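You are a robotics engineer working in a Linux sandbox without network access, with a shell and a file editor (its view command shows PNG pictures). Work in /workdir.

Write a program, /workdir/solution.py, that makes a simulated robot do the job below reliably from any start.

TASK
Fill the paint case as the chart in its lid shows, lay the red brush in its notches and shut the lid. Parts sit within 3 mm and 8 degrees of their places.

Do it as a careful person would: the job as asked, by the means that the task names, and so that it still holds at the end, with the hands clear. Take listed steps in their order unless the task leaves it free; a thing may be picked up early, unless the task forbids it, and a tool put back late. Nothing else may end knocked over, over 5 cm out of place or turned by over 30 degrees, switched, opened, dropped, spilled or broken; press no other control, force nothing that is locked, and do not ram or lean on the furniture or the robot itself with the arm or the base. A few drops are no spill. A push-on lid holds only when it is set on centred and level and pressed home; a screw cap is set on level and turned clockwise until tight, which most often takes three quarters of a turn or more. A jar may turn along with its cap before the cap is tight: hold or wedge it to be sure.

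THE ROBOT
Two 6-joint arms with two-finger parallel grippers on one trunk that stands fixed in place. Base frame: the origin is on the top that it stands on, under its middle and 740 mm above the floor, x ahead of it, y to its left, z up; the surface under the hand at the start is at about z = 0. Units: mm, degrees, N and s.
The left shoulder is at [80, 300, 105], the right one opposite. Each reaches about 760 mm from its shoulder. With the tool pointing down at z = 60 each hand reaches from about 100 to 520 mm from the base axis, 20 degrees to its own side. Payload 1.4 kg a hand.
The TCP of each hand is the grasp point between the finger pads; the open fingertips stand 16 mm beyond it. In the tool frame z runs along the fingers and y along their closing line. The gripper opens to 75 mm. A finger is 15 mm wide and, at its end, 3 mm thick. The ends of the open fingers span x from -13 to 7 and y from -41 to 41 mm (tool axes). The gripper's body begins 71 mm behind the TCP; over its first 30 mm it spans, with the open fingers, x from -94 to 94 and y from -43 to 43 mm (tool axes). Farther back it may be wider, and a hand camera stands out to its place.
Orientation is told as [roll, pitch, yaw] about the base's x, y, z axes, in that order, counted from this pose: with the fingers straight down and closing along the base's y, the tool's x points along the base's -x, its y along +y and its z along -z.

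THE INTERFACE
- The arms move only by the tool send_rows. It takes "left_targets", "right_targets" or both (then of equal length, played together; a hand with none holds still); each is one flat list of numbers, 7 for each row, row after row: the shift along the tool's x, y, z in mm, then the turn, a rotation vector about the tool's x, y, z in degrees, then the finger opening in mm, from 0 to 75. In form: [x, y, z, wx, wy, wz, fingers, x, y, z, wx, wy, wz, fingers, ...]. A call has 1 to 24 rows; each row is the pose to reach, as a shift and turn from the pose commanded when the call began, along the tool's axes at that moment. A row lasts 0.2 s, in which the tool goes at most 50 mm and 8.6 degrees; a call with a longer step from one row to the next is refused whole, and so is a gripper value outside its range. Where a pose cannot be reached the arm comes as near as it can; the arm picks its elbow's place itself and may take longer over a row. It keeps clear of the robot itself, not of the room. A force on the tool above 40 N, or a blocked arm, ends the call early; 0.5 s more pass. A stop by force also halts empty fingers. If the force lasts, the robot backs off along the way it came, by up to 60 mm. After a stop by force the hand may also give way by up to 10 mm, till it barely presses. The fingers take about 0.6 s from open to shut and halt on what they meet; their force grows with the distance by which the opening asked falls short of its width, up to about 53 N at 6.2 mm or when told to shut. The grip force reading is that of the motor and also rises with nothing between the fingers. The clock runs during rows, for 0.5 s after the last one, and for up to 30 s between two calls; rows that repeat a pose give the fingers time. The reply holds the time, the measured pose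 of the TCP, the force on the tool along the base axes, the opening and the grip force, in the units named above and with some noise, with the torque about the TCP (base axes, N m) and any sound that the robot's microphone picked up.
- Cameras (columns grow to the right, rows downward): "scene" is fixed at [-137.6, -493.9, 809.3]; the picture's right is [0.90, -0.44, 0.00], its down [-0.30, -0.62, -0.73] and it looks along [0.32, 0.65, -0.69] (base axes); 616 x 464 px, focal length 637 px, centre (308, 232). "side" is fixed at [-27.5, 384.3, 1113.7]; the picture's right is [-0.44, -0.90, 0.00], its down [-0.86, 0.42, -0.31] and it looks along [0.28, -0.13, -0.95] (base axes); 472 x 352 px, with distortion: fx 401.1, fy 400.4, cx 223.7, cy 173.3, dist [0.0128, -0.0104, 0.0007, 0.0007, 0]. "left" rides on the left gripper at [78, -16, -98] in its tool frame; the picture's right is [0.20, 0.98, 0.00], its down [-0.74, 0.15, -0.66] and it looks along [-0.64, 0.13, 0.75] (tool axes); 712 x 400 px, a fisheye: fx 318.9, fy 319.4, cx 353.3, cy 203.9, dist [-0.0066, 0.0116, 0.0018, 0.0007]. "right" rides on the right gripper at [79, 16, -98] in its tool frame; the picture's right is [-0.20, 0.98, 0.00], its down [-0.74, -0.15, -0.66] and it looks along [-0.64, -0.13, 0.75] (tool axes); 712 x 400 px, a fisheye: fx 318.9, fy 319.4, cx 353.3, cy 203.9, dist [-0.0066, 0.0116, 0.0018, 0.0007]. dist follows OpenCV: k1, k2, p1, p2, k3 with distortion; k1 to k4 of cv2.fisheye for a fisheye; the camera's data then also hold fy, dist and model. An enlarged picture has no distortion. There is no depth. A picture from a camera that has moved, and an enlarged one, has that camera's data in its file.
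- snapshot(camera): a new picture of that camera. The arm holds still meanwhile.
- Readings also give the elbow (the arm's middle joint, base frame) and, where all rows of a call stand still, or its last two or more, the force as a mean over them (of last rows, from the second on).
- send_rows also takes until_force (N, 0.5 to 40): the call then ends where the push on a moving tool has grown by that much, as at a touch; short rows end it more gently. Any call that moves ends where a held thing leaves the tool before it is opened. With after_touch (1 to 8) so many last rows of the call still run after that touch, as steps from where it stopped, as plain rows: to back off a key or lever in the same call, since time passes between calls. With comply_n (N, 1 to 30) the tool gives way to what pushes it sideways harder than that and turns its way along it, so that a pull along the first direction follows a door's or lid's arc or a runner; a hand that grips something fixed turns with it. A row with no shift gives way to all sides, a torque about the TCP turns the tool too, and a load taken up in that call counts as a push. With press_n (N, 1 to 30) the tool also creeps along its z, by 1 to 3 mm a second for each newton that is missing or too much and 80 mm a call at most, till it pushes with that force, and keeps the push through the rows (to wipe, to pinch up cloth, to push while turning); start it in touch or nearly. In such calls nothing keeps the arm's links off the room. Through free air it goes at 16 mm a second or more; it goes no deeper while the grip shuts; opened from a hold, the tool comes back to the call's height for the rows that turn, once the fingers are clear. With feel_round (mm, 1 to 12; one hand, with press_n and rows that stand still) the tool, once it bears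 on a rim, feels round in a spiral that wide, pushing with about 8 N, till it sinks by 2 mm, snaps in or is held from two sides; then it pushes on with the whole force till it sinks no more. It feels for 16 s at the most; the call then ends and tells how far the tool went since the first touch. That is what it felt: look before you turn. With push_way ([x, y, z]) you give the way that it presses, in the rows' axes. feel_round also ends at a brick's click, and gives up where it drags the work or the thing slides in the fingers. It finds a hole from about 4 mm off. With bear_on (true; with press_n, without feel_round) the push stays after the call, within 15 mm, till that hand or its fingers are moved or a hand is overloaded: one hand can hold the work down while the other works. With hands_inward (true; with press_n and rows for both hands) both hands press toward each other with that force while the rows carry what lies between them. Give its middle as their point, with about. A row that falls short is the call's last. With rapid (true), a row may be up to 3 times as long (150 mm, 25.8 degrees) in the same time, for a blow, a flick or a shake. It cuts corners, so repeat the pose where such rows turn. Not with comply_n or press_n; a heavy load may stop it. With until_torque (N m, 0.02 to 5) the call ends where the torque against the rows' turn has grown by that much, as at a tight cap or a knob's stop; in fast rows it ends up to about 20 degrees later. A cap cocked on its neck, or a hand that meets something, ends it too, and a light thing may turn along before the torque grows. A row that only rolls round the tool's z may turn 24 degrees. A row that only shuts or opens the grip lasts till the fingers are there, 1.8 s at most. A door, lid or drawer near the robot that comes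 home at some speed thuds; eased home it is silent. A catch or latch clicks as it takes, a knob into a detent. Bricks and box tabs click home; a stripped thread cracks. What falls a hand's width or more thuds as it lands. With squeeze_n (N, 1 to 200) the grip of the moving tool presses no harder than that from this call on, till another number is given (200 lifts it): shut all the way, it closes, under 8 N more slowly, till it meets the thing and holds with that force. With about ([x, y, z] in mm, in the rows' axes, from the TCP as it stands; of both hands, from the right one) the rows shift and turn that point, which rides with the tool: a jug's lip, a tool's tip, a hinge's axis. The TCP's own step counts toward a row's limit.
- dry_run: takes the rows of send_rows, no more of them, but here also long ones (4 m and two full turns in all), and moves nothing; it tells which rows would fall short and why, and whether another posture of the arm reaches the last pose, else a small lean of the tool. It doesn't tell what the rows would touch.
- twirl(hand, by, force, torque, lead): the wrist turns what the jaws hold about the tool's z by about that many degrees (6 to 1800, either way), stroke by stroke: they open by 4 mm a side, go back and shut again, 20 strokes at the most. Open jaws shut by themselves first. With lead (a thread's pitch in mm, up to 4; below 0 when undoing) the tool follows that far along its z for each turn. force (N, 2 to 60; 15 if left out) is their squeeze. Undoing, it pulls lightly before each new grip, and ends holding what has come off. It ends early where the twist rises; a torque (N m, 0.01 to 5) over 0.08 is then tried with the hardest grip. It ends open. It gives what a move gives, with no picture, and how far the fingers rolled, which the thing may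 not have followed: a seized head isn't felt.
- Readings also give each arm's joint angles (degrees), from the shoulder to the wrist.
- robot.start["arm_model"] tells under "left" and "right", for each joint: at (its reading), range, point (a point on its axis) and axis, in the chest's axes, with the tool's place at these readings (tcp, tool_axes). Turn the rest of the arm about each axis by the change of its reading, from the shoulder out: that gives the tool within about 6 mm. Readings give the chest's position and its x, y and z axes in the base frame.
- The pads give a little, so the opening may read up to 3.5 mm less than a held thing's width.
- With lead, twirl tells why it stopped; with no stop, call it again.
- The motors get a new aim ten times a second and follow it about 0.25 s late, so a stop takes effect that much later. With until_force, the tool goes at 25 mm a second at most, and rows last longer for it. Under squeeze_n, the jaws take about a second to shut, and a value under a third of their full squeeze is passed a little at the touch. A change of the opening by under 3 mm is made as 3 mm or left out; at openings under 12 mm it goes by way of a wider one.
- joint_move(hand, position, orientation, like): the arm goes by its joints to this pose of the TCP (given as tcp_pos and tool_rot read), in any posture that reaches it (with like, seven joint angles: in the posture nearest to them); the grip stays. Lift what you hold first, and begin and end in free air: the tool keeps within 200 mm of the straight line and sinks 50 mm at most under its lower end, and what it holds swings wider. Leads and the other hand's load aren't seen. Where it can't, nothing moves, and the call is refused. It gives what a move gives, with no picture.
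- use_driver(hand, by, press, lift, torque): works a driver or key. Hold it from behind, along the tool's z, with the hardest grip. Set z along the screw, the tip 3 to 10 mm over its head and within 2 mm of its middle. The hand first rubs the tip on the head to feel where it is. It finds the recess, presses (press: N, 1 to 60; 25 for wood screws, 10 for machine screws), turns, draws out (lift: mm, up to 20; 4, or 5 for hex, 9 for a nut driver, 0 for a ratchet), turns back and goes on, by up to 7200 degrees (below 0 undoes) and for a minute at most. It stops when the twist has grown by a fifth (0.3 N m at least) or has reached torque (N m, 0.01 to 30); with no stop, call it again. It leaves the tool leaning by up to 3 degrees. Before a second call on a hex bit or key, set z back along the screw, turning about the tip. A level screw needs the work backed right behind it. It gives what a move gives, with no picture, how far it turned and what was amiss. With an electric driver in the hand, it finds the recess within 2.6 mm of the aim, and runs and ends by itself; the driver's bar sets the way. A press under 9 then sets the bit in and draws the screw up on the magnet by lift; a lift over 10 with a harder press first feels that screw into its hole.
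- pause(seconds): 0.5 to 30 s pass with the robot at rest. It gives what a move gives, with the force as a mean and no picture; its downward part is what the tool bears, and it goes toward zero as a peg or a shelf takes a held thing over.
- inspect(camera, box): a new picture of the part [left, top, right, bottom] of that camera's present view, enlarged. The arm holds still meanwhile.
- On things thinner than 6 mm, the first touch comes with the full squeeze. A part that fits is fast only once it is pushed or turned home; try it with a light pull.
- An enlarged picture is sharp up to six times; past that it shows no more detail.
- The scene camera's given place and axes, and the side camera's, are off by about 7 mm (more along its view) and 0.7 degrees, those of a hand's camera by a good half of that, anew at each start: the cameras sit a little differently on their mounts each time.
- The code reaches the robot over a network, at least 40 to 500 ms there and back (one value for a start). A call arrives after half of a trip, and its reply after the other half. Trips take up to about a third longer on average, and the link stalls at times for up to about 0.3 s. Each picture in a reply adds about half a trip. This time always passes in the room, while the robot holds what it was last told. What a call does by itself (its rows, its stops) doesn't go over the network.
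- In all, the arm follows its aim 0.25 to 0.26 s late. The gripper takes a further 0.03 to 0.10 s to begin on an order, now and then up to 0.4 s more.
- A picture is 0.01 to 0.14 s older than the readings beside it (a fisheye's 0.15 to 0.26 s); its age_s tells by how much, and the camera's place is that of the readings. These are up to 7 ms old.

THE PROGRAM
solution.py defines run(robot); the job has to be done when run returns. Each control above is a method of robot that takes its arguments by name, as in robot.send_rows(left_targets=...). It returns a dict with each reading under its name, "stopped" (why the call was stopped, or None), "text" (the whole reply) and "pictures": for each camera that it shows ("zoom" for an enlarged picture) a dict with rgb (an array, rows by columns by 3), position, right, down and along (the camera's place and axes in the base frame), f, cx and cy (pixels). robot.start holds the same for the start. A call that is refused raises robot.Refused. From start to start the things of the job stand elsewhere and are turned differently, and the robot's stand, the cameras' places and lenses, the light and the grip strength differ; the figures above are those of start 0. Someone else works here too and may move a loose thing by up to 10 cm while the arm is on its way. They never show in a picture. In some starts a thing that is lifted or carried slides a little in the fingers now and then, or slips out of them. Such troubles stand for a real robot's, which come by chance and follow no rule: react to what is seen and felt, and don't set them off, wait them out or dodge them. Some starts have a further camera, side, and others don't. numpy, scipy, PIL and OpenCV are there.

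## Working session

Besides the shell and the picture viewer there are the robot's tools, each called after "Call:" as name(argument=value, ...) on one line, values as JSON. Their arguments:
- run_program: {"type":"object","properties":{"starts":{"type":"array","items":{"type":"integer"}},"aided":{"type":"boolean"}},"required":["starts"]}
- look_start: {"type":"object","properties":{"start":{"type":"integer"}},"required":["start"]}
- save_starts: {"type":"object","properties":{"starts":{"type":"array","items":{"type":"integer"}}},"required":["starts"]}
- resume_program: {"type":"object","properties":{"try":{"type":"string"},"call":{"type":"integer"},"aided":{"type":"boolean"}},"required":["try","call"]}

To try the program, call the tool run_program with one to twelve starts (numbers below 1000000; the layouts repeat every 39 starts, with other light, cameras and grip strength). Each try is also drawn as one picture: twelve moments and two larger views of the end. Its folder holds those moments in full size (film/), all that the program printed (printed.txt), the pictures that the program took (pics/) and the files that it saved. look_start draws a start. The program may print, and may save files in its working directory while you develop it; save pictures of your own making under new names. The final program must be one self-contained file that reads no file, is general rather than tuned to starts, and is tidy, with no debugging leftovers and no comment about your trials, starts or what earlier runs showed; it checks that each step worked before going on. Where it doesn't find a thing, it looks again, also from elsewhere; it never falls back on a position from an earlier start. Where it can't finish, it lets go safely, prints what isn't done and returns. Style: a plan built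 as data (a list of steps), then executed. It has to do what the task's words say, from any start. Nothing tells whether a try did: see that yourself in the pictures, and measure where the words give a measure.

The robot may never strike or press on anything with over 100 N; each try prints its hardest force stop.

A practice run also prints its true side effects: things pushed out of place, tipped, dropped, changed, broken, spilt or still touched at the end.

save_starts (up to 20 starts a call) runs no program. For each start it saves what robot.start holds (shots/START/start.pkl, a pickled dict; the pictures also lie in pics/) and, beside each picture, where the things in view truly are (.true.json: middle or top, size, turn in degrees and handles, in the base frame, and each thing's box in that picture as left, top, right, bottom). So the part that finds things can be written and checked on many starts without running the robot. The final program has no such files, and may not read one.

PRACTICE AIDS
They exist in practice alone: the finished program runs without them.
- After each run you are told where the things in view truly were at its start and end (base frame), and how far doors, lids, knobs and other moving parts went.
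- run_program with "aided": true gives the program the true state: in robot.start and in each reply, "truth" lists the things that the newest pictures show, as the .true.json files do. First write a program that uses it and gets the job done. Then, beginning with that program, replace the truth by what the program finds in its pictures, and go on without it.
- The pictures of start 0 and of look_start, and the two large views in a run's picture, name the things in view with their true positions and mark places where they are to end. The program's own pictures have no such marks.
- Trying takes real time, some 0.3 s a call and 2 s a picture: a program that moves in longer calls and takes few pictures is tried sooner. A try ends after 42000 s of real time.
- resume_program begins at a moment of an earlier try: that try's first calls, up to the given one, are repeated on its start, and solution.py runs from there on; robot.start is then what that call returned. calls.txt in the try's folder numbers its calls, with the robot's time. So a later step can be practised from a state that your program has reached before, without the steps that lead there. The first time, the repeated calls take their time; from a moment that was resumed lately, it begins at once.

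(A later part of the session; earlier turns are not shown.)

```bash
cd /workdir; cat src/52_parts.py; cat dev/replay.py dev/at.py dev/pm.py
```

```text
# ---------------------------------------------------------------------------
# The parts that are moved
# ---------------------------------------------------------------------------

def colour_gap(a, b, shade=0.28):
    """How unlike two colours are, in standard deviations; shade may dim either by a share, and gloss may pale it."""
    a, b = np.broadcast_arrays(np.maximum(a, 0) + 0.1, np.maximum(b, 0) + 0.1)
    middle = np.sqrt(a * b)
    causes = np.stack([(1 - 0.1 / middle) * np.asarray(shade)[..., None], 0.055 / middle], -1)
    spread = causes @ np.swapaxes(causes, -1, -2) + np.eye(3) * (0.035 + 0.008 / middle[..., None]) ** 2
    d = np.log(a / b)[..., None]
    return np.sqrt((d * np.linalg.solve(spread, d)).sum((-1, -2)))


def is_white(colour):
    return colour.min() > 0.68


def best_colour(readings, sharp_enough):
    """The median of (sharpness, colour) readings, in which the sharp ones count most."""
    sharpness, colours = map(np.array, zip(*readings))
    return colours[np.argmin(norm(colours[:, None] - colours) @ np.minimum(sharpness, sharp_enough) ** 2)]


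@dataclass
class Grip:
    """tool is the tool's frame in a part's as the fingers come down, squared that after the pads have turned the part."""
    tool: np.ndarray
    squared: np.ndarray
    width: float
    opening: float
    liking: float


@cache
def grip_frame(heading, pitch, lowest, aside=0.0, lean=0.0):
    """A tool frame with the pads' ends over the origin, or aside of it, and the fingers' lowest corner at a height."""
    r = rot(2, heading) @ rot(0, lean) @ rot(1, pitch) @ TOOL_DOWN
    corners = np.array([(TIP_FRONT, 0, TIP_Z), (TIP_BACK, 0, TIP_Z), (-13, 0, 6)]) @ r.T
    x, y, _ = r @ (-1, 0, 12) + rot(2, heading) @ (aside, 0, 0)
    return frame(r, (-x, -y, lowest - corners[:, 2].min()))


GAPE, NARROW_GAPE = 16.0, 7.0
PITCHES = (-50, -40, -30, -20, -10, 0, 10, 20, 30, 40)


@dataclass(eq=False)
class Pan:
    """pose is None while a hand holds it; doubt tells how far off it may be."""
    pose: np.ndarray
    doubt: float
    readings: list = field(default_factory=list)
    seen: int = 0

    NAME, SQUEEZE, MIDDLE = "pan", 30, PAN_MIDDLE
    BALLS = balls(grid((-12, 0, 12), (-18, 0, 18), (0, 15)), 0)
    block = staticmethod(pan_block)

    @property
    def colour(self):
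        return best_colour(self.readings, CLOSE)

    @property
    def stands(self):
        """Whether it is upright on the table."""
        return self.pose is not None and self.pose[2, 3] < 1.5 and tilt_of(self.pose) < 1

    @property
    def tumbled(self):
        return stance_of(self.pose) != UPRIGHT

    @classmethod
    def bottom(cls, pose):
        return apply(pose, cls.BALLS[:, :3])[:, 2].min()

    @staticmethod
    def on_table(pose):
        stance = STANCES[stance_of(pose)]
        return level(pose @ inv(stance)) @ stance

    def edges(self, eye):
        return pan_edges(eye, not is_white(self.colour))

    def unlike(self, colours):
        """How unlike each of the colours its readings are on the whole."""
        sharpness, seen = map(np.array, zip(*self.readings))
        gaps = colour_gap(colours[:, None], seen, np.where(sharpness > CLOSE, 0.15, 0.28))
        return np.sqrt(np.average(np.minimum(gaps, 8) ** 2, 1, np.minimum(sharpness, 2) ** 2))

    def grips(self, pose):
        """Grips from above, whichever way up it is; across its length is best."""
        stance = STANCES[stance_of(pose)]
        x, y, z = np.abs(stance[:3, :3]) @ PAN
        depth, gapes = (8.0, [GAPE]) if self.bottom(pose) < 1.5 else (6.5, [NARROW_GAPE, GAPE])
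        return [Grip(*[inv(stance) @ grip_frame(heading, pitch, z - depth)] * 2, width, width + gape,
                     -2 * (width < y) - 0.06 * abs(pitch - 5) - 0.3 * (max(gapes) - gape))
                for heading, width in ((0, y), (90, x), (180, y), (270, x)) for pitch in PITCHES for gape in gapes]

    def makeshift_grips(self):
        """Off-centre, leaning and skew grips, good enough to get a pan out of a tight place."""
        ways = [way for way in grid((0, 1, -1), (0, 1, -1), (0, 1, -1, 1.8, -1.8)) if not (way[0] and way[2])]
        return [Grip(grip_frame(heading + 15 * skew, pitch, 7.0 - abs(lean), aside * (15 - width / 4), lean * 340 / width),
                     grip_frame(heading, pitch, 7.0), width, width + 12 + 3 * abs(lean) + 6 * abs(skew),
                     -2 - 0.04 * abs(pitch) - abs(aside) - 1.5 * abs(lean) - 4 * abs(skew))
                for heading, width in zip((0, 90, 180, 270), PAN[[1, 0, 1, 0]])
                for pitch in PITCHES for aside, lean, skew in ways if not self.tumbled]

    @classmethod
    def ways_to_lie(cls, pose):
        """Frames over the origin, and their likings, at which to let go a pan that is now posed so.

        A hand can roll a tumbled one by a little less than a quarter turn; from there it falls on the next face.
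        """
        stance = stance_of(pose)
        if stance == UPRIGHT:
            return HERE[None], [0.0]
        rolled = [frame(rot(axis, tilt)) @ STANCES[goal] for axis in (0, 1) for tilt in (-20, 20)
                  for goal in ((ON_ITS_SIDE, ON_ITS_SIDE + 1) if stance == UPSIDE_DOWN else (UPRIGHT,))]
        return np.array([STANCES[stance]] + [shift(z=-cls.bottom(way)) @ way for way in rolled]), [-30.0] + [0.0] * len(rolled)

    def locate(self, picture):
        """Its fit in a close picture, the same way round as it was thought to be; or None."""
        return (self.stands or self.doubt <= 10) and self.fit_near(picture) or self.fit_round(picture)

    def fit_round(self, picture):
        middle = shift(*apply(self.pose, PAN_MIDDLE))
        guesses = middle @ moves(10, 5, 20, 20) @ inv(middle) @ self.pose
        rating, fit = max((rate_fallen_pan(picture, guess, self.colour) for guess in guesses), key=lambda pair: pair[0])
        return fit if rating > 0.45 else None

    def fit_near(self, picture):
        stages = [moves(9, 3, 10, 5), moves(2, 1, 4, 2)] if self.stands else []
        guesses = [self.pose, *seek(lambda poses: likeness(picture, poses, PAN_MARKS, PAN_SOLID)[0], self.pose, stages)]
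        nearer = frame(p=np.outer((0, 4, -4), unit(picture.pose[:3, 3] - self.pose[:3, 3])))
        return best_fit(fit_pan(picture, guess, slack, (5, 5, 5, 3, 3, 4))
                        for pose in guesses for guess in nearer @ pose for slack in (2.5, 4.5))


@dataclass(eq=False)
class Brush:
    """Its x runs from the middle toward the bristles."""
    pose: np.ndarray
    doubt: float

    NAME, SQUEEZE, MIDDLE = "brush", 20, (0, 0, 0)
    BALLS = balls(line((-74, 0, 0), (74, 0, 0), 12), BRUSH_RADIUS)
    block, edges, tumbled = staticmethod(brush_block), staticmethod(brush_edges), False

    @staticmethod
    def on_table(pose):
        return level(pose, BRUSH_RADIUS)

    @staticmethod
    def ways_to_lie(_):
        return shift(z=BRUSH_RADIUS + 1.5)[None], [0.0]

    def grips(self, pose, places=(-15, 0, 15)):
        """Being round, it can be taken off its rest by leaning fingers."""
        z = pose[2, 3]
        lowest, width = -min(5.0, z - 0.8), 2 * BRUSH_RADIUS
        opening = width + (NARROW_GAPE if z == LAID_Z else GAPE)
        squares = [(shift(x) @ grip_frame(heading, pitch, lowest), -0.06 * abs(pitch) - 0.1 * abs(x))
                   for heading in (0, 180) for pitch in PITCHES for x in places]
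        return [Grip(frame(rot(0, lean)) @ square, square, width, opening + abs(lean) / 6, liking - 0.12 * abs(lean))
                for square, liking in squares for lean in ((0, 17, -17, 34, -34) if z == REST_Z else (0,))]

    def makeshift_grips(self):
        return self.grips(self.pose, (-24, 24))

    def locate(self, picture):
        """Its fit in a close picture, or None. Off its rest it may lie aslant on something.

        Seen end on, its distance shows poorly, so a level fit at the height at which it was is preferred.
        """
        guesses = [seek(lambda poses: likeness(picture, poses, BRUSH_MARKS)[0], picture.at_height(self.pose, z),
                        [moves(12, 2, 6, 2), moves(2, 1, 1, 1)])[0] for z in (25.0, REST_Z, 11.0, BRUSH_RADIUS)]
        slants = frame(rot(1, np.array([0.0] if self.pose[2, 3] == REST_Z else [0, 6, -6])))
        free = best_fit(fit_brush(picture, guess @ slant, 4.5, 4.0) for guess in guesses for slant in slants)
        if free is None:
            return None
        fit = fit_brush(picture, picture.at_height(level(free.pose, free.pose[2, 3]), self.pose[2, 3]), 4.5, 1.0)
        return fit if fit and fit.share > free.share - 0.12 else free


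class Load:
    """A part in a hand. gripped is its frame in the tool's as the pads squared it, held that as last seen."""

    SLIPS = shift(z=12) @ from_vector(grid((0, -4, 4), (0,), (0, 4, 8), (0,), (0, -12, 12), (0,))) @ shift(z=-12)

    def __init__(self, part, seen, width):
        self.part, self.width, self.setbacks = part, width, 0
        self.closing = np.abs(seen[1, :3]) == np.abs(seen[1, :3]).max()
        axis = seen[:3, :3] @ self.closing
        square = Rotation.from_rotvec(np.cross(axis * np.sign(axis[1]), (0, 1, 0))).as_matrix()
        self.gripped = self.held = frame(square @ seen[:3, :3], seen[:3, 3])
        self.held[1, 3] -= apply(self.held, part.MIDDLE)[1]

    def balls(self):
        return np.column_stack([apply(self.held, self.part.BALLS[:, :3]), self.part.BALLS[:, 3]])

    def find(self, picture, tool):
        """See how the part sits now. Between the pads it can only slide along them and turn about the closing line."""
        def fit(guess, slide, turn):
            spread = np.r_[np.where(self.closing, 0.4, slide), np.where(self.closing, turn, 0.7)]
            return fit_edges(picture, tool @ guess, self.part.edges, reaches(picture, tool, 2.0), spread)

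        def rating(slid):
            change = to_vector(inv(tool @ self.gripped) @ slid.pose)
            return slid.share - 0.01 * norm(change[:3]) - 0.005 * norm(change[3:])

        best = fit(self.gripped, 0.7, 1.0)
        if best.share < 0.8:
            slipped = max((fit(slip @ self.gripped, 3.0, 6.0) for slip in self.SLIPS), key=rating)
            dbg('  load %.2f/%d slipped %.2f/%d' % (best.share, best.shown, slipped.share, slipped.shown), to_vector(inv(tool @ self.gripped) @ slipped.pose))  #D
            if rating(slipped) > best.share + 0.06 and slipped.found > best.found and slipped.share > 0.5:
                best, self.gripped = slipped, inv(tool) @ slipped.pose
        if best.share < 0.42:
            raise Awkward(f"the {self.part.NAME} is not seen in the hand")
        self.held = inv(tool) @ best.pose
"""replay(run, upto) -> namespace with RIG after replaying logged replies; own=True uses the run's own solution.py"""
import sys,glob,pickle,os,time,cv2,numpy as np
class End(BaseException): pass
def folder(run):
    r,_,s=str(run).partition("_"); return sorted(glob.glob("/workdir/runs/%03d_%s"%(int(r),"start"+s if s else "*")))[0]
def load(run):
    d=folder(run); L=pickle.load(open(d+'/log.pkl','rb'))
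    files=sorted(glob.glob(d+'/pics/*.png'),key=lambda f:(int(os.path.basename(f).split('_')[0]),f)); k=0
    first=[f for f in files if os.path.basename(f).startswith('000_')]; rest=[f for f in files if f not in first]
    resumed=L[0][2]['clock']>1
    if resumed and 'zoom' in rest[0]: rest.pop(0)
    for c,p in L[0][2]['pictures'].items(): p['file']=rest.pop(0) if resumed else d+'/pics/000_%s.png'%c
    for n,kw,r in L[1:]:
        for c,p in r.get('pictures',{}).items(): p['file']=rest[k]; k+=1
    return L
def full(r):
    r=dict(r); r['pictures']={c:dict(p,rgb=cv2.imread(p['file'])[...,::-1].copy()) for c,p in r.get('pictures',{}).items()}; r.setdefault('text',''); return r
class Replay:
    class Refused(Exception): pass
    def __init__(s,run,upto=10**9): s.L=load(run); s.k=0; s.upto=upto; s.start=full(s.L[0][2])
    def __getattr__(s,name):
        def call(**kw):
            s.k+=1
            if s.k>s.upto or s.k>=len(s.L): raise End()
            if s.L[s.k][0]!=name: print('DIVERGED at',s.k,name,s.L[s.k][0]); raise End()
            return full(s.L[s.k][2])
        return call
def space(own=None,live=False):
    G={'__name__':'sol'}
    if own: exec(compile(open(folder(own)+'/solution.py').read(),'sol','exec'),G)
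    else:
        for f in sorted(glob.glob('/workdir/src/*.py'))+['/workdir/dev/harness.py']: exec(compile(open(f).read(),f,'exec'),G)
    G['LIVE']=live
    return G
def replay(run,upto=10**9,own=False,live=False,G=None):
    G=G or space(run if own else None,live); G['PX']=G['Proxy'](Replay(run,upto))
    try: G['_run'](G['PX'])
    except End: pass
    return G
from lib import *
from replay import load, full
_L={}
def at(run,k,side,offsets=None):
    """(arm, picture) at call k, with the mount from the first pictures"""
    L=_L.setdefault(run,None) or load(run); _L[run]=L
    class R: start=full(L[0][2])
    arm=Arm(R,side,Reckoning())
    if offsets is not None: arm.reckoning.state[Reckoning.SLOTS[side]]=offsets
    j=k
    while side+'_tcp_pos' not in L[j][2]: j-=1
    arm.take_readings(L[j][2]); arm.sent=arm.read
    data=list(full(L[k][2])['pictures'].values())[0]
    return arm,arm.adopt(data)
"""pm.py RUN cols width call... : montage of the pictures of these log calls"""
import sys; sys.path.insert(0,'/workdir/dev')
from replay import *
L=load(sys.argv[1]); cols,w=int(sys.argv[2]),int(sys.argv[3]); ims=[]
for a in sys.argv[4:]:
    ks=range(int(a.split('-')[0]),int(a.split('-')[1])+1) if '-' in a else [int(a)]
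    for k in ks:
        for c,p in L[k][2].get('pictures',{}).items():
            i=cv2.imread(p['file']); i=cv2.resize(i,(w,int(i.shape[0]*w/i.shape[1])),interpolation=cv2.INTER_AREA); cv2.putText(i,str(k),(4,18),0,.6,(0,0,255),2); ims.append(i)
h=max(i.shape[0] for i in ims); M=np.zeros((h*-(-len(ims)//cols),w*cols,3),np.uint8)
for k,i in enumerate(ims): M[(k//cols)*h:(k//cols)*h+i.shape[0],(k%cols)*w:(k%cols+1)*w]=i
cv2.imwrite('/workdir/view/m.png',M)
```

```bash
cd /workdir; cat src/70_survey.py
```

```text
# ---------------------------------------------------------------------------
# The steps of the job
# ---------------------------------------------------------------------------

def note_first_pictures(rig):
    for picture in rig.fixed.values():
        rig.scene.take_in(rig.hide_robot(picture))
    for arm in rig.arms.values():
        rig.scene.take_in(rig.hide_robot(arm.adopt(rig.robot.start["pictures"][arm.side]), arm), arm)


def raise_hands(rig):
    """Lift both hands above the height of any open lid."""
    for arm in rig.arms.values():
        space = Space(arm, [], OPEN)
        bearing, radius, _, heading = space.coordinates(arm.aim)[:4]
        arm.move(space.tools([(bearing, radius, 205, heading, -20, 0), (bearing, 220, 205, 0, -25, 0)]), OPEN, pace=3)
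    rig.scan_fixed()


def find_the_case(rig):
    rig.search(lambda: rig.scene.case is not None, 5)


def read_the_chart(rig):
    scene = rig.scene
    for _ in range(4):
        unread = [k for k, readings in enumerate(scene.swatches) if not readings]
        if unread:
            lid = lid_frame(scene.case, LID_OPEN)
            tray = apply(scene.case, grid(np.linspace(-100, 100, 4), (-40, 40), (TRAY_Z + 1,)))
            places = np.vstack([apply(lid, SWATCHES[unread] * (1, 1, 0) + (0, 0, LID_INNER - 1)), tray])
            normals = np.vstack([np.tile(-lid[:3, 2], (len(unread), 1)), np.tile((0, 0, 1), (len(tray), 1))])
            rig.view(places, np.r_[np.full(len(unread), 8 / len(unread)), np.ones(len(tray))], normals)


def sight_the_case(rig):
    """Once both hands have seen the case, they agree on where things are."""
    tray = apply(rig.scene.case, grid(np.linspace(-110, 110, 6), (-60, 0, 60), (TRAY_Z + 1,)))
    for side in [*SIDE] * 2:
        if side not in rig.reckoning.sighted:
            rig.view(tray, np.ones(len(tray)), least=4, sides=[side])


def find_the_parts(rig):
    rig.search(rig.scene.complete, 10)


def look_round(rig, centres, views):
    """Look at what counts as an obstacle near these places only because it has not been seen."""
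    table, places = rig.scene.table, Table.CELLS[::4, ::4]
    nearness = ramp(norm(places[:, :, None] - np.array(centres) * (1, 1, 0)).min(-1), 300, 120)
    for _ in range(views):
        weights = nearness * (table.distance(places) < 0) * ramp(table.unseen[::4, ::4], 0.2, 0.8)
        if weights.sum() < 10 or not rig.view(places[weights > 0], weights[weights > 0], least=8):
            break


def round_the_lid(scene):
    return list(apply(scene.case, grid((-120, 0, 120), (-60, 150), (0,))))


def find_the_room(rig):
    look_round(rig, round_the_lid(rig.scene) + [part.pose[:3, 3] for part in rig.scene.lying()], 5)


def beside_lid(scene, pose):
    return near_lid(scene, pose) and not scene.in_case(pose)


def is_trapped(rig, part):
    """Whether a part lies near the lid, where no hand can get at it."""
    return (part.pose is not None and beside_lid(rig.scene, part.pose)
            and best_grip(rig, part) < 0 and best_grip(rig, part, makeshift=True) < 2)


def clear_behind_lid(rig, trapped=None):
    """One hand holds the lid forward while the other looks behind it and fetches out what lies there."""
    scene = rig.scene
    behind = apply(scene.case, grid(np.linspace(-110, 110, 8), (112, 135, 160), (8,)))
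    trapped = trapped or [pan for pan in scene.assignment().values() if is_trapped(rig, pan)]
    if scene.complete() and not trapped:
        return
    spot = behind[np.argmax(scene.table.at(scene.table.unseen, behind) - 0.002 * norm(behind - behind.mean(0)))]
    fork = best_hold(rig, trapped or [Pan(flat(*spot[:2], yaw_of(scene.case)), 0.0)])
    if fork is None:
        look_round(rig, round_the_lid(scene), 3)
        raise Awkward("the lid cannot be held aside")
    helper = rig.arms[other(fork.arm.side)]
    try:
        take_lid(rig, fork)
        for n in range(4):
            if not scene.complete():
                rig.view(behind, np.ones(len(behind)), rot(2, 137 * n) @ rot(1, 8 * n) @ (0, 0, 1), near=260, square=0.9)
        for part in trapped + [pan for pan in scene.pans if pan not in trapped and under_lid(scene.case, pan.pose)]:
            if part in scene.lying() and (move := move_aside(rig, part)):
                put_aside(rig, part, move)
    finally:
        with suppress(Setback):
            steady(rig, helper)
            rig.park(helper)
        leave_lid_open(rig, fork)
    if any(is_trapped(rig, part) for part in trapped):
        raise Awkward("something is still out of reach behind the lid")


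def under_lid(case, pose):
    x, y, _ = apply(inv(case), pose[:3, 3])
    return abs(x) < CASE_HALF[0] + 10 and 0 < y - HINGE[1] < 110


def check_on(rig, part):
    """Look round and at a part that seems out of reach. A standing pan that neither view shows is forgotten."""
    scene = rig.scene
    last_seen = {pan: pan.seen for pan in scene.pans if pan.stands}
    for steps in (np.linspace(-120, 120, 7), np.linspace(-20, 20, 7)):
        places = part.pose[:3, 3] + grid(steps, steps, (0,))
        rig.view(places, 0.1 + scene.table.at(scene.table.unseen, places))
    scene.pans = [pan for pan in scene.pans if pan is not part or pan.seen != last_seen.get(pan)]


def fetch(rig, wanted, goals):
    """Get the part that wanted() names into a hand that can bring it to a goal (in the case's frame)."""
    scene = rig.scene
    for arm in rig.arms.values():
        if arm.load and arm.load.part is wanted() and arm.load.setbacks < 2:
            return arm
        if arm.load:
            set_down(rig, arm)
    rig.look_where_it_fell()
    for stray in [pan for pan in scene.pans if pan is not wanted() and scene.in_case(pan.pose)]:
        if move := move_aside(rig, stray):
            put_aside(rig, stray, move)
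    if wanted() is None:
        rig.look_again(wanted)
    if wanted() is None:
        clear_behind_lid(rig)
    for n in range(5):
        if wanted() and best_grip(rig, wanted()) < 4:
            look_round(rig, [wanted().pose[:3, 3]], 2)
        if wanted() and n == 0 and is_trapped(rig, wanted()):
            with suppress(Awkward):
                clear_behind_lid(rig, [wanted()])
        part = wanted()
        if part is None:
            break
        direct = None if part.tumbled else best_move(rig, part, scene.case @ goals)
        rating = direct.rating if direct else -np.inf
        aside = move_aside(rig, part, scene.case @ goals, rating + 6) if rating < (10 if n < 2 else 0) else None
        if aside:
            put_aside(rig, part, aside)
        elif direct:
            pick(rig, part, direct, lambda: wanted() is part)
            return direct.arm
        elif n > 0 and beside_lid(scene, part.pose):
            clear_behind_lid(rig, [part])
        else:
            check_on(rig, part)
    raise Setback("it is not found, or no hand can take it")


def second_look(rig, part, goal, confirm):
    """Look from elsewhere at a part that is at its goal but was not seen to be right there."""
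    goal = rig.scene.case @ goal
    off = shift(z=1000) if part is None or part.pose is None else inv(goal) @ part.pose
    if norm(off[:3, 3]) < 15 and tilt_of(off) < 25 and abs(wrap(yaw_of(off), 180)) < 8:
        points = apply(goal, part.BALLS[:, :3])
        with suppress(Setback):
            most = ASLANT if isinstance(part, Pan) else 1.0
            if arm := rig.view(points, np.ones(len(points)), near=165, square=0.9, most=most):
                confirm(rig, arm)


def fill_well(rig, well):
    scene = rig.scene
    pan = scene.assignment().get(well, scene.missed if isinstance(scene.missed, Pan) else None)
    second_look(rig, pan, SEATS[well], partial(confirm_seat, pan=pan, well=well))
    if well not in scene.filled:
        seat_pan(rig, fetch(rig, lambda: scene.assignment().get(well), well_goals(well)), well)


def check_the_wells(rig):
    """Look over the pans; any that a finger has lifted, or that does not show, counts as loose again."""
    scene, checked = rig.scene, set()
    for n in range(7):
        wells = sorted(set(scene.filled) - checked, key=lambda k: WELLS[k][0] * (-1) ** n)[:4]
        points = apply(scene.case @ SEATS[wells], Pan.BALLS[:, :3]).reshape(-1, 3)
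        if wells and (arm := rig.view(points, np.ones(len(points)), near=170, square=0.95, most=ASLANT)):
            picture = arm.look(points.mean(0), 150)
            for k, pose in lodged_in_view(picture, measure_case(rig, arm, picture), scene.filled, checked).items():
                dbg('checked', k, None if pose is None else to_vector(inv(SEATS[k]) @ pose))  #D
                checked.add(k)
                if pose is None or not sits(pose, SEATS[k]):
                    scene.unseat(k, SEATS[k] if pose is None else pose)


def lay_the_brush(rig):
    second_look(rig, rig.scene.brush, BRUSH_GOALS[0], confirm_brush)
    if not rig.scene.brush_laid:
        lay_in_notches(rig, fetch(rig, lambda: rig.scene.brush, BRUSH_GOALS))


def ease_lid_down(rig):
    """Turn the lid as far down as a hand can follow it, and slip the fingers off."""
    scene = rig.scene
    fork = next((fork for end in (LET_DOWN, 15.0, 35.0, 60.0) for fork in ways_to_fork(rig, end)), None)
    if fork is None:
        look_round(rig, round_the_lid(scene), 3)
        raise Setback("no hand can turn the lid")
    arm = fork.arm
    try:
        take_lid(rig, fork)
    except Setback:
        if scene.lid > 20:
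            leave_lid_open(rig, fork)
            raise
    arm.at_lid, scene.lid = None, 0.0
    away = fork.drawn_back(scene.case, fork.end, 30)
    arm.move([away, raised(rig, arm, away, OPEN, (40.0, 20.0, 0.0))], OPEN, pace=0.8)


def shut_the_lid(rig):
    scene = rig.scene
    if scene.lid > 0:
        ease_lid_down(rig)
    top = apply(scene.case, loop(*CASE_HALF, HINGE[2] + LID_OUTER + 1, 30))
    rig.view(top, np.ones(len(top)))


def withdraw(rig):
    for arm in rig.arms.values():
        if arm.load:
            set_down(rig, arm)
        rig.park(arm)


def steady(rig, arm):
    """After a setback: note whether the hand still holds its part, lift it clear and look round."""
    if arm.load and arm.width < arm.load.width - 4:
        rig.scene.lose(arm.load.part, arm.tool @ arm.load.held)
        arm.load = None
    if arm.tool[2, 3] < 60:
        arm.move(raised(rig, arm, arm.tool, arm.width, (70 - arm.tool[2, 3], 25.0, 12.0)),
                 None if arm.load else max(arm.opening, arm.width + 4))
        rig.glance(arm)


# ---------------------------------------------------------------------------
# The plan
# ---------------------------------------------------------------------------

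@dataclass
class Step:
    """do(rig) is tried till done(scene) holds. A step without done only prepares others, and may be given up."""
    name: str
    do: object
    done: object = None
    tries: int = 3


PLAN = [
    Step("note what the first pictures show", note_first_pictures),
    Step("raise the hands", raise_hands),
    Step("find the case", find_the_case, lambda scene: scene.case is not None),
    Step("let both hands sight the case", sight_the_case),
    Step("read the chart", read_the_chart, lambda scene: all(scene.swatches)),
    Step("find the pans and the brush", find_the_parts),
    Step("see how much room there is", find_the_room),
    Step("fetch out pans from behind the lid", clear_behind_lid),
    *(Step(f"fill well {k % 6 + 1} of the {('back', 'front')[k // 6]} row", partial(fill_well, well=k),
           lambda scene, k=k: k in scene.filled, tries=7) for k in range(len(WELLS))),
    Step("check that every pan sits", check_the_wells),
    Step("lay the brush in its notches", lay_the_brush, lambda scene: scene.brush_laid, tries=7),
    Step("shut the lid", shut_the_lid, lambda scene: scene.seen_shut, tries=5),
]


def attempt(rig, step):
    """Try a step once. Gives what went wrong, or None; the hands are then clear of the work again."""
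    try:
        return step.do(rig)
    except Exception as setback:
        print(f"{step.name}: {setback}")
        isinstance(setback, Setback) or dbg('!!CRASH', __import__('traceback').format_exc())  #D
        for arm in rig.arms.values():
            if arm.load:
                arm.load.setbacks += 1 + isinstance(setback, Awkward)
            if arm.tool[2, 3] < 90 and (arm.load and arm.load.setbacks > 1 or not isinstance(setback, Moved)):
                arm.spoilt.append(arm.tool)
            with suppress(Exception):
                steady(rig, arm)
        with suppress(Exception):
            rig.look_where_it_fell()
        return setback


def execute(rig, plan):
    """Always work at the first step that is not done, be it one that has come undone. Gives those left."""
    tries, through = {step.name: step.tries for step in plan}, set()
    while left := [step for step in plan if not (step.done(rig.scene) if step.done else step.name in through)]:
        step = left[0]
        if tries[step.name] <= 0:
            break
        setback = attempt(rig, step)
        tries[step.name] -= 0.4 if isinstance(setback, Moved) else 1
        if setback is None or tries[step.name] <= 0:
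            through.add(step.name)
    return left


def run(robot):
    rig = Rig(robot)
    left = [step.name for step in execute(rig, PLAN) if step.done]
    print("Not done: " + "; ".join(left) if left else "The case is filled, the brush laid in and the lid shut.")
    execute(rig, [Step("draw the hands back", withdraw)])
```

```bash
cd /workdir; python dev/pm.py 39_137 3 500 457 459 463 468 519 521; cat src/47_find.py | sed -n 1,275p
```

```text
# ---------------------------------------------------------------------------
# Finding things in a picture
# ---------------------------------------------------------------------------

NEAR_STAGES = [moves(15, 3, 4, 2), moves(2, 1, 1, 1)]
FINE_STAGES = [moves(4, 4, 3, 3), moves(3, 1, 2, 1)]
ON_TABLE = (9, 9, 4, 3, 3, 6)
TABLE_SHADE, RIM_SHADE, PAINT_SHEEN, PAPER = 0.74, 1.15, 0.06, (1.02, 0.92, 0.86)
CLOSE = 3.2
LEANS = from_vector([(0, 0, 0, x, y, 0) for x, y in ((0, 0), (16, 0), (-16, 0), (0, 16), (0, -16))])


def reaches(picture, pose, slack):
    """Ever shorter search lengths (pixels) for a thing whose guess may be slack mm off."""
    first = max(3.0, slack * picture.sharpness(pose[:3, 3]))
    return (*np.geomspace(first, 2, 2 + int(2.2 * np.log(first / 2))), 2)


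def level_frames(points, yaws=(0,)):
    return frame(rot(2, np.asarray(yaws, float))[None], np.asarray(points)[:, None]).reshape(-1, 4, 4)


def peaks(poses, values, least, apart, most):
    """The best poses that score at least so much and lie well apart."""
    values, best = values.copy(), []
    while len(best) < most and len(values) and values.max() >= least:
        best.append(poses[values.argmax()])
        values[norm(poses[:, :2, 3] - best[-1][:2, 3]) < apart] = -np.inf
    return best


def scored(score, poses, batch=3000):
    return np.concatenate([score(poses[k:k + batch]) for k in range(0, len(poses), batch)] + [[]])


def best_fit(fits):
    return max(filter(None, fits), key=lambda fit: fit.merit, default=None)


def fit_case(picture, guess, filled, lid):
    """The case's fit near a guess, or None if the picture's edges do not bear it out."""
    fit = fit_edges(picture, guess, lambda eye: case_edges(filled, lid, eye), reaches(picture, guess, 5.0), [9] * 6)
    return fit if fit.share > 0.61 and fit.found >= 70 and tilt_of(fit.pose) < 9 and abs(fit.pose[2, 3]) < 30 else None


def has_case_colours(picture, pose, filled, lid):
    thing, solids = tray_marks(filled), CASE_SOLID + lid_blocks(HERE, lid) + seated_blocks(filled, 1.0)
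    thing = thing[(thing[:, 3] != WOOD) | (unit(picture.eye(pose) - thing[:, :3])[:, 2] > 0.5)]
    return match(picture, pose[None], thing, solids, 0.15)[0] > 0.45


def find_case(picture, guesses, stages, filled, lid):
    """Search for the case from a set of level guesses. A wide search may end one well off, so that is tried, too."""
    thing, solids = tray_marks(filled), CASE_SOLID + lid_blocks(HERE, lid)[:1]
    thing = thing[in_sight(thing[:, :3], picture.eye(guesses[len(guesses) // 2]), seated_blocks(filled, 0.5))]

    def score(poses):
        return likeness(picture, poses, thing, solids)[0]

    if len(guesses) > 300:
        guesses = guesses[np.argsort(scored(lambda poses: likeness(picture, poses, thing[::5])[0], guesses))[-300:]]
    def best_from(starts):
        fits = [fit_case(picture, pose, filled, lid) for pose in starts]
        return best_fit(fit for fit in fits if fit and has_case_colours(picture, fit.pose, filled, lid))

    best = best_from([*seek(score, guesses, stages, 4), *guesses[:len(guesses) == 1]])
    if best is None or len(guesses) == 1:
        return best
    return best_fit([best, best_from(best.pose @ shift(x) for x in (-WELL_PITCH, WELL_PITCH))])


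def fit_pan(picture, guess, slack=3.0, spread=ON_TABLE):
    """A pan's fit near a guess, or None. White paint shows no edge, so it is also tried without."""
    for painted, least in ((True, 0.62), (False, 0.7)):
        fit = fit_edges(picture, guess, partial(pan_edges, painted=painted), reaches(picture, guess, slack), spread)
        if fit.share > least and fit.found > 22:
            return fit
    return None


def find_pans(picture, places):
    """Fits of the pans that stand upright on the table at any of these places."""
    def score(poses):
        return match(picture, poses, PAN_MARKS, PAN_SOLID)

    places = places[picture.shows(picture.pixels(places), 0) & (picture.sharpness(places) > 0.42)]
    poses = level_frames(places)
    poses = poses[scored(lambda some: match(picture, some, BLOB_CORE), poses) > 0.5]
    poses = poses[scored(lambda some: match(picture, some, BLOB_RING), poses) > 0.45]
    poses = level_frames(poses[:, :3, 3], range(0, 180, 20))
    fits = []
    for pose in peaks(poses, scored(score, poses), 0.42, 26, 24):
        pose = seek(score, pose, [moves(3, 1.5, 12, 4)])[0]
        in_view = picture.shows(picture.pixels(apply(pose, loop(12, 18, PAN[2], 4)))).mean() > 0.7
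        fit = fit_pan(picture, pose, 4.0) if in_view and score(pose[None])[0] > 0.48 else None
        if fit and score(fit.pose[None])[0] + max(fit.share - 0.75, 0) > 0.55:
            fits.append(fit)
    return fits


def even_patches(picture):
    """The pixels of each patch of even colour that is about as big as a face of a pan, and not bare table."""
    logs = np.log(cv2.GaussianBlur(picture.rgb, (0, 0), 1.0) + 10)
    slope = np.hypot(cv2.Sobel(logs, -1, 1, 0), cv2.Sobel(logs, -1, 0, 1)).max(-1) / 8
    for limit in (0.008, 0.016, 0.032):
        even = np.uint8((slope < limit) & (picture.hidden == 0))
        _, labels, stats, middles = cv2.connectedComponentsWithStats(even, connectivity=4)
        sharpness = picture.sharpness(picture.on_plane(middles, 20.0))
        areas = stats[:, cv2.CC_STAT_AREA] / sharpness ** 2
        for k in np.flatnonzero((areas > 80) & (areas < 1500) & (sharpness > 0.8)):
            pixels = np.argwhere(labels == k)[:, ::-1]
            if picture.sample(pixels, picture.kinds[GREEN]).mean() < 0.7:
                yield pixels


def fallen_guesses(picture, support):
    """Frames of pans, any way up, whose upper faces would match a patch. support(point) is the height under them."""
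    guesses = []
    for pixels in even_patches(picture):
        for stance in STANCES:
            size, middle = np.abs(stance[:3, :3]) @ PAN, picture.on_plane(pixels.mean(0), 20.0)
            floor = support(middle)
            if floor is None:
                break
            points = picture.on_plane(pixels, floor + size[2])
            centre, sides, angle = cv2.minAreaRect(np.float32(points[:, :2]))
            for yaw, seen in ((angle, sides), (angle + 90, sides[::-1])):
                short_by = size[:2] - seen - 2 / picture.sharpness(middle)
                guess = flat(*centre, yaw, floor) @ stance
                if np.abs(short_by - 2).max() < 5 and all(np.abs(guess - other).max() > 1 or norm(
                        guess[:3, 3] - other[:3, 3]) > 3 for other in guesses):
                    guesses.append(guess)
    return guesses


def faces_match(picture, pose, colour):
    """The share of a pan's faces that is evenly white, or of the paint's colour where that should be."""
    eye, good, whole = picture.eye(pose) - PAN_MIDDLE, 0.0, 1e-9
    for normal in np.vstack([np.eye(3), -np.eye(3)]):
        slant = unit(eye - normal * PAN / 2) @ normal
        pixels = picture.pixels(apply(pose, PAN_MIDDLE + grid(*(
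            [side * size / 2] if side else np.linspace(2.2 - size / 2, size / 2 - 2.2, int(size / 2.5))
            for side, size in zip(normal, PAN)))))
        rgb = picture.sample(pixels[picture.shows(pixels)]) + 3
        if slant > 0.1 and len(rgb):
            green, warm = tints(rgb)
            like = (np.abs(green - 0.05) < 0.24) & (np.abs(warm - 0.2) < 0.42)
            if normal[2] == 1:
                like = colour_gap(rgb * colour.sum() / rgb.sum(1, keepdims=True), colour) < 4
            good += slant * np.sum(like & (norm(np.log(rgb / np.median(rgb, 0))) < 0.4))
            whole += slant * len(rgb)
    return good / whole


def rate_fallen_pan(picture, guess, colour):
    """How much a pan of this colour, posed about so, is borne out by the picture; and its fit."""
    edges = partial(pan_edges, painted=not is_white(colour))
    fit = fit_edges(picture, guess, edges, reaches(picture, guess, 3.5), (10, 10, 10, 8, 8, 8))
    if fit.share < 0.6 or fit.found < 50:
        return 0.0, fit
    paint = pan_colour(picture, fit.pose) if stance_of(fit.pose) == UPRIGHT else None
    like = paint is None or colour_gap(paint, colour) < 4.5
    return like * fit.share * faces_match(picture, fit.pose, colour) ** 2, fit


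def find_fallen_pans(picture, support, colour):
    """Rated fits of the pans that lie or lean any way up and may be of this colour, best first.

    Which way up a pan is shows only if its paint faces clearly toward the camera, which is surest, or away from it.
    """
    found = []
    for guess in fallen_guesses(picture, support):
        middle = shift(*apply(guess, PAN_MIDDLE))
        for lean in middle @ LEANS @ inv(middle) @ guess:
            rating, fit = rate_fallen_pan(picture, lean, colour)
            facing = unit(picture.eye(fit.pose) - PAN_MIDDLE)[2]
            found += [(rating + 0.15 * (facing > 0), fit)] if rating and abs(facing) > 0.2 else []
    return sorted(found, key=lambda rated: -rated[0])


def find_lodged_pan(picture, case, seat, colour):
    """The frame, in the case's, of a pan of this colour in or on the rim of a well; or None."""
    def edges(guess, painted):
        def above_tray(eye):
            rows = pan_edges(eye, painted)
            return rows[apply(guess, rows[:, :3])[:, 2] > TRAY_Z + 3]
        return above_tray

    leans = [(0, 0, 0, 0, 0, 0), (0, 0, 5, 0, 0, 0)] + [v for s in (1, -1) for v in (
        (0, 0, 2.5, 8 * s, 0, 0), (0, 0, 2.5, 0, 12 * s, 0), (-2 * s, 0, 3.3, 0, 16 * s, 0))]
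    for painted in (True, False):
        fits = [fit_edges(picture, case @ guess, edges(guess, painted), reaches(picture, case @ guess, 1.5),
                          (2, 2, 2, 3, 3, 3)) for guess in seat @ from_vector(leans)]
        best = max(fits, key=lambda fit: fit.share + 0.08 * (fit is fits[0]))
        if best.share > 0.6 and best.found > 15:
            paint = pan_colour(picture, best.pose, in_case=True)
            dbg('  paint gap %.1f' % colour_gap(paint, colour)) if paint is not None and colour_gap(paint, colour) > 3 else None  #D
            return inv(case) @ best.pose if paint is None or colour_gap(paint, colour) < 7 else None
    return None


def sits(pan, seat):
    off = inv(seat) @ pan
    return norm(off[:2, 3]) < 2.6 and off[2, 3] < 1.8 and tilt_of(off) < 5


def fit_brush(picture, guess, slack=4.0, height_spread=2.0):
    spread = (9, 9, height_spread, 0.1, height_spread / 2, 6)
    fit = fit_edges(picture, guess, brush_edges, np.repeat(reaches(picture, guess, slack), 2), spread)
    return fit if fit.share > 0.58 and fit.found > 20 else None


def find_brush(picture, height):
    """The fit of a brush that lies level at about this height, or None."""
    def score(poses):
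        return match(picture, poses, BRUSH_MARKS, least=0.8)

    places = picture.on_plane(np.argwhere((picture.kinds[RED] > 0.7) & (picture.hidden == 0))[:, ::-1], height)
    places = np.unique(np.round(places[picture.sharpness(places) > 0.42] / (5, 5, 0.5)) * (5, 5, 0.5), axis=0)
    poses, fits = level_frames(places, range(0, 360, 6)) @ shift((BRUSH_HALF - FERRULE[0]) / 2), []
    for pose in peaks(poses, scored(score, poses), 0.45, 60, 2):
        for guess in (pose, pose @ flat(FERRULE[0] - BRUSH_HALF, 0, 180)):
            fit = fit_brush(picture, seek(score, guess, [moves(5, 1, 4, 1)])[0])
            fits += [(score(fit.pose[None])[0] + fit.share, fit)] if fit else []
    rating, fit = max(fits, key=lambda rated: rated[0], default=(0, None))
    return fit if rating > 1.35 else None


def green_beside(picture, brush):
    """The share of bare table on both sides of a brush."""
    pixels = picture.pixels(apply(level(brush), grid(np.linspace(-70, 70, 8), (-35, 35), (0,))))
    return picture.sample(pixels, picture.kinds[GREEN]).mean()


def find_shut_case(picture, guess):
    """The fit of the case with its lid down, or None."""
    guess = seek(lambda poses: likeness(picture, poses, SHUT_MARKS)[0], guess, [moves(40, 4, 9, 3), moves(3, 1, 2, 1)])[0]
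    fit = fit_edges(picture, guess, shut_edges, reaches(picture, guess, 6), (9, 9, 2, 1, 1, 5))
    covered = match(picture, fit.pose[None], SHUT_MARKS[SHUT_MARKS[:, 3] == WOOD], least=0.3)[0] > 0.7
    return fit if covered and fit.share > 0.65 and fit.found > 30 and tilt_of(fit.pose) < 3 else None


def colour_at(picture, points, least=0.5):
    """The median colour at those of the points that the picture shows, if enough of them."""
    pixels = picture.pixels(points)
    shown = picture.shows(pixels)
    return np.median(picture.sample(pixels[shown]), 0) if shown.mean() >= least else None


def pan_colour(picture, pose, in_case=False):
    """The paint's colour as it would be on white paper, judged by the pan's white rim or else by the table round it."""
    paint = colour_at(picture, apply(pose, grid(np.linspace(-6, 6, 5), np.linspace(-11, 11, 7), (PAN[2],))))
    if picture.sharpness(pose[:3, 3]) > CLOSE or in_case:
        rim = picture.pixels(apply(pose, loop(11.2, 17.2, PAINT_Z[0], 1)))
        rim = picture.sample(rim[picture.shows(rim)])
        return None if paint is None or len(rim) < 40 else paint / np.percentile(rim[:, 1], 70) * RIM_SHADE - PAINT_SHEEN
    pixels = picture.pixels(apply(level(pose), np.vstack([loop(12 + d, 18 + d, 0, 5) for d in (10, 18)])))
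    pixels = pixels[picture.shows(pixels) & (picture.sample(pixels, picture.kinds[GREEN]) > 0.7)]
    if paint is None or len(pixels) < 8:
        return None
    return paint / np.percentile(picture.sample(pixels)[:, 1], 65) * TABLE_SHADE - PAINT_SHEEN


def swatch_colour(picture, case, k):
    """A swatch's colour against that of the paper beside it."""
    swatch = lid_frame(case, LID_OPEN) @ shift(*SWATCHES[k])
    if unit(picture.eye(swatch))[2] > -0.4:
        return None
    ink = colour_at(picture, apply(swatch, grid(np.linspace(-7, 7, 5), np.linspace(-11, 11, 7), (0,))), 0.7)
    paper = colour_at(picture, apply(swatch, grid((-17.5, 17.5), np.linspace(-12, 12, 7), (0,))))
    if ink is None or paper is None or abs(tints(paper)[0]) > 0.2 or paper[1] < 50:
        return None
    return ink / paper * PAPER
```

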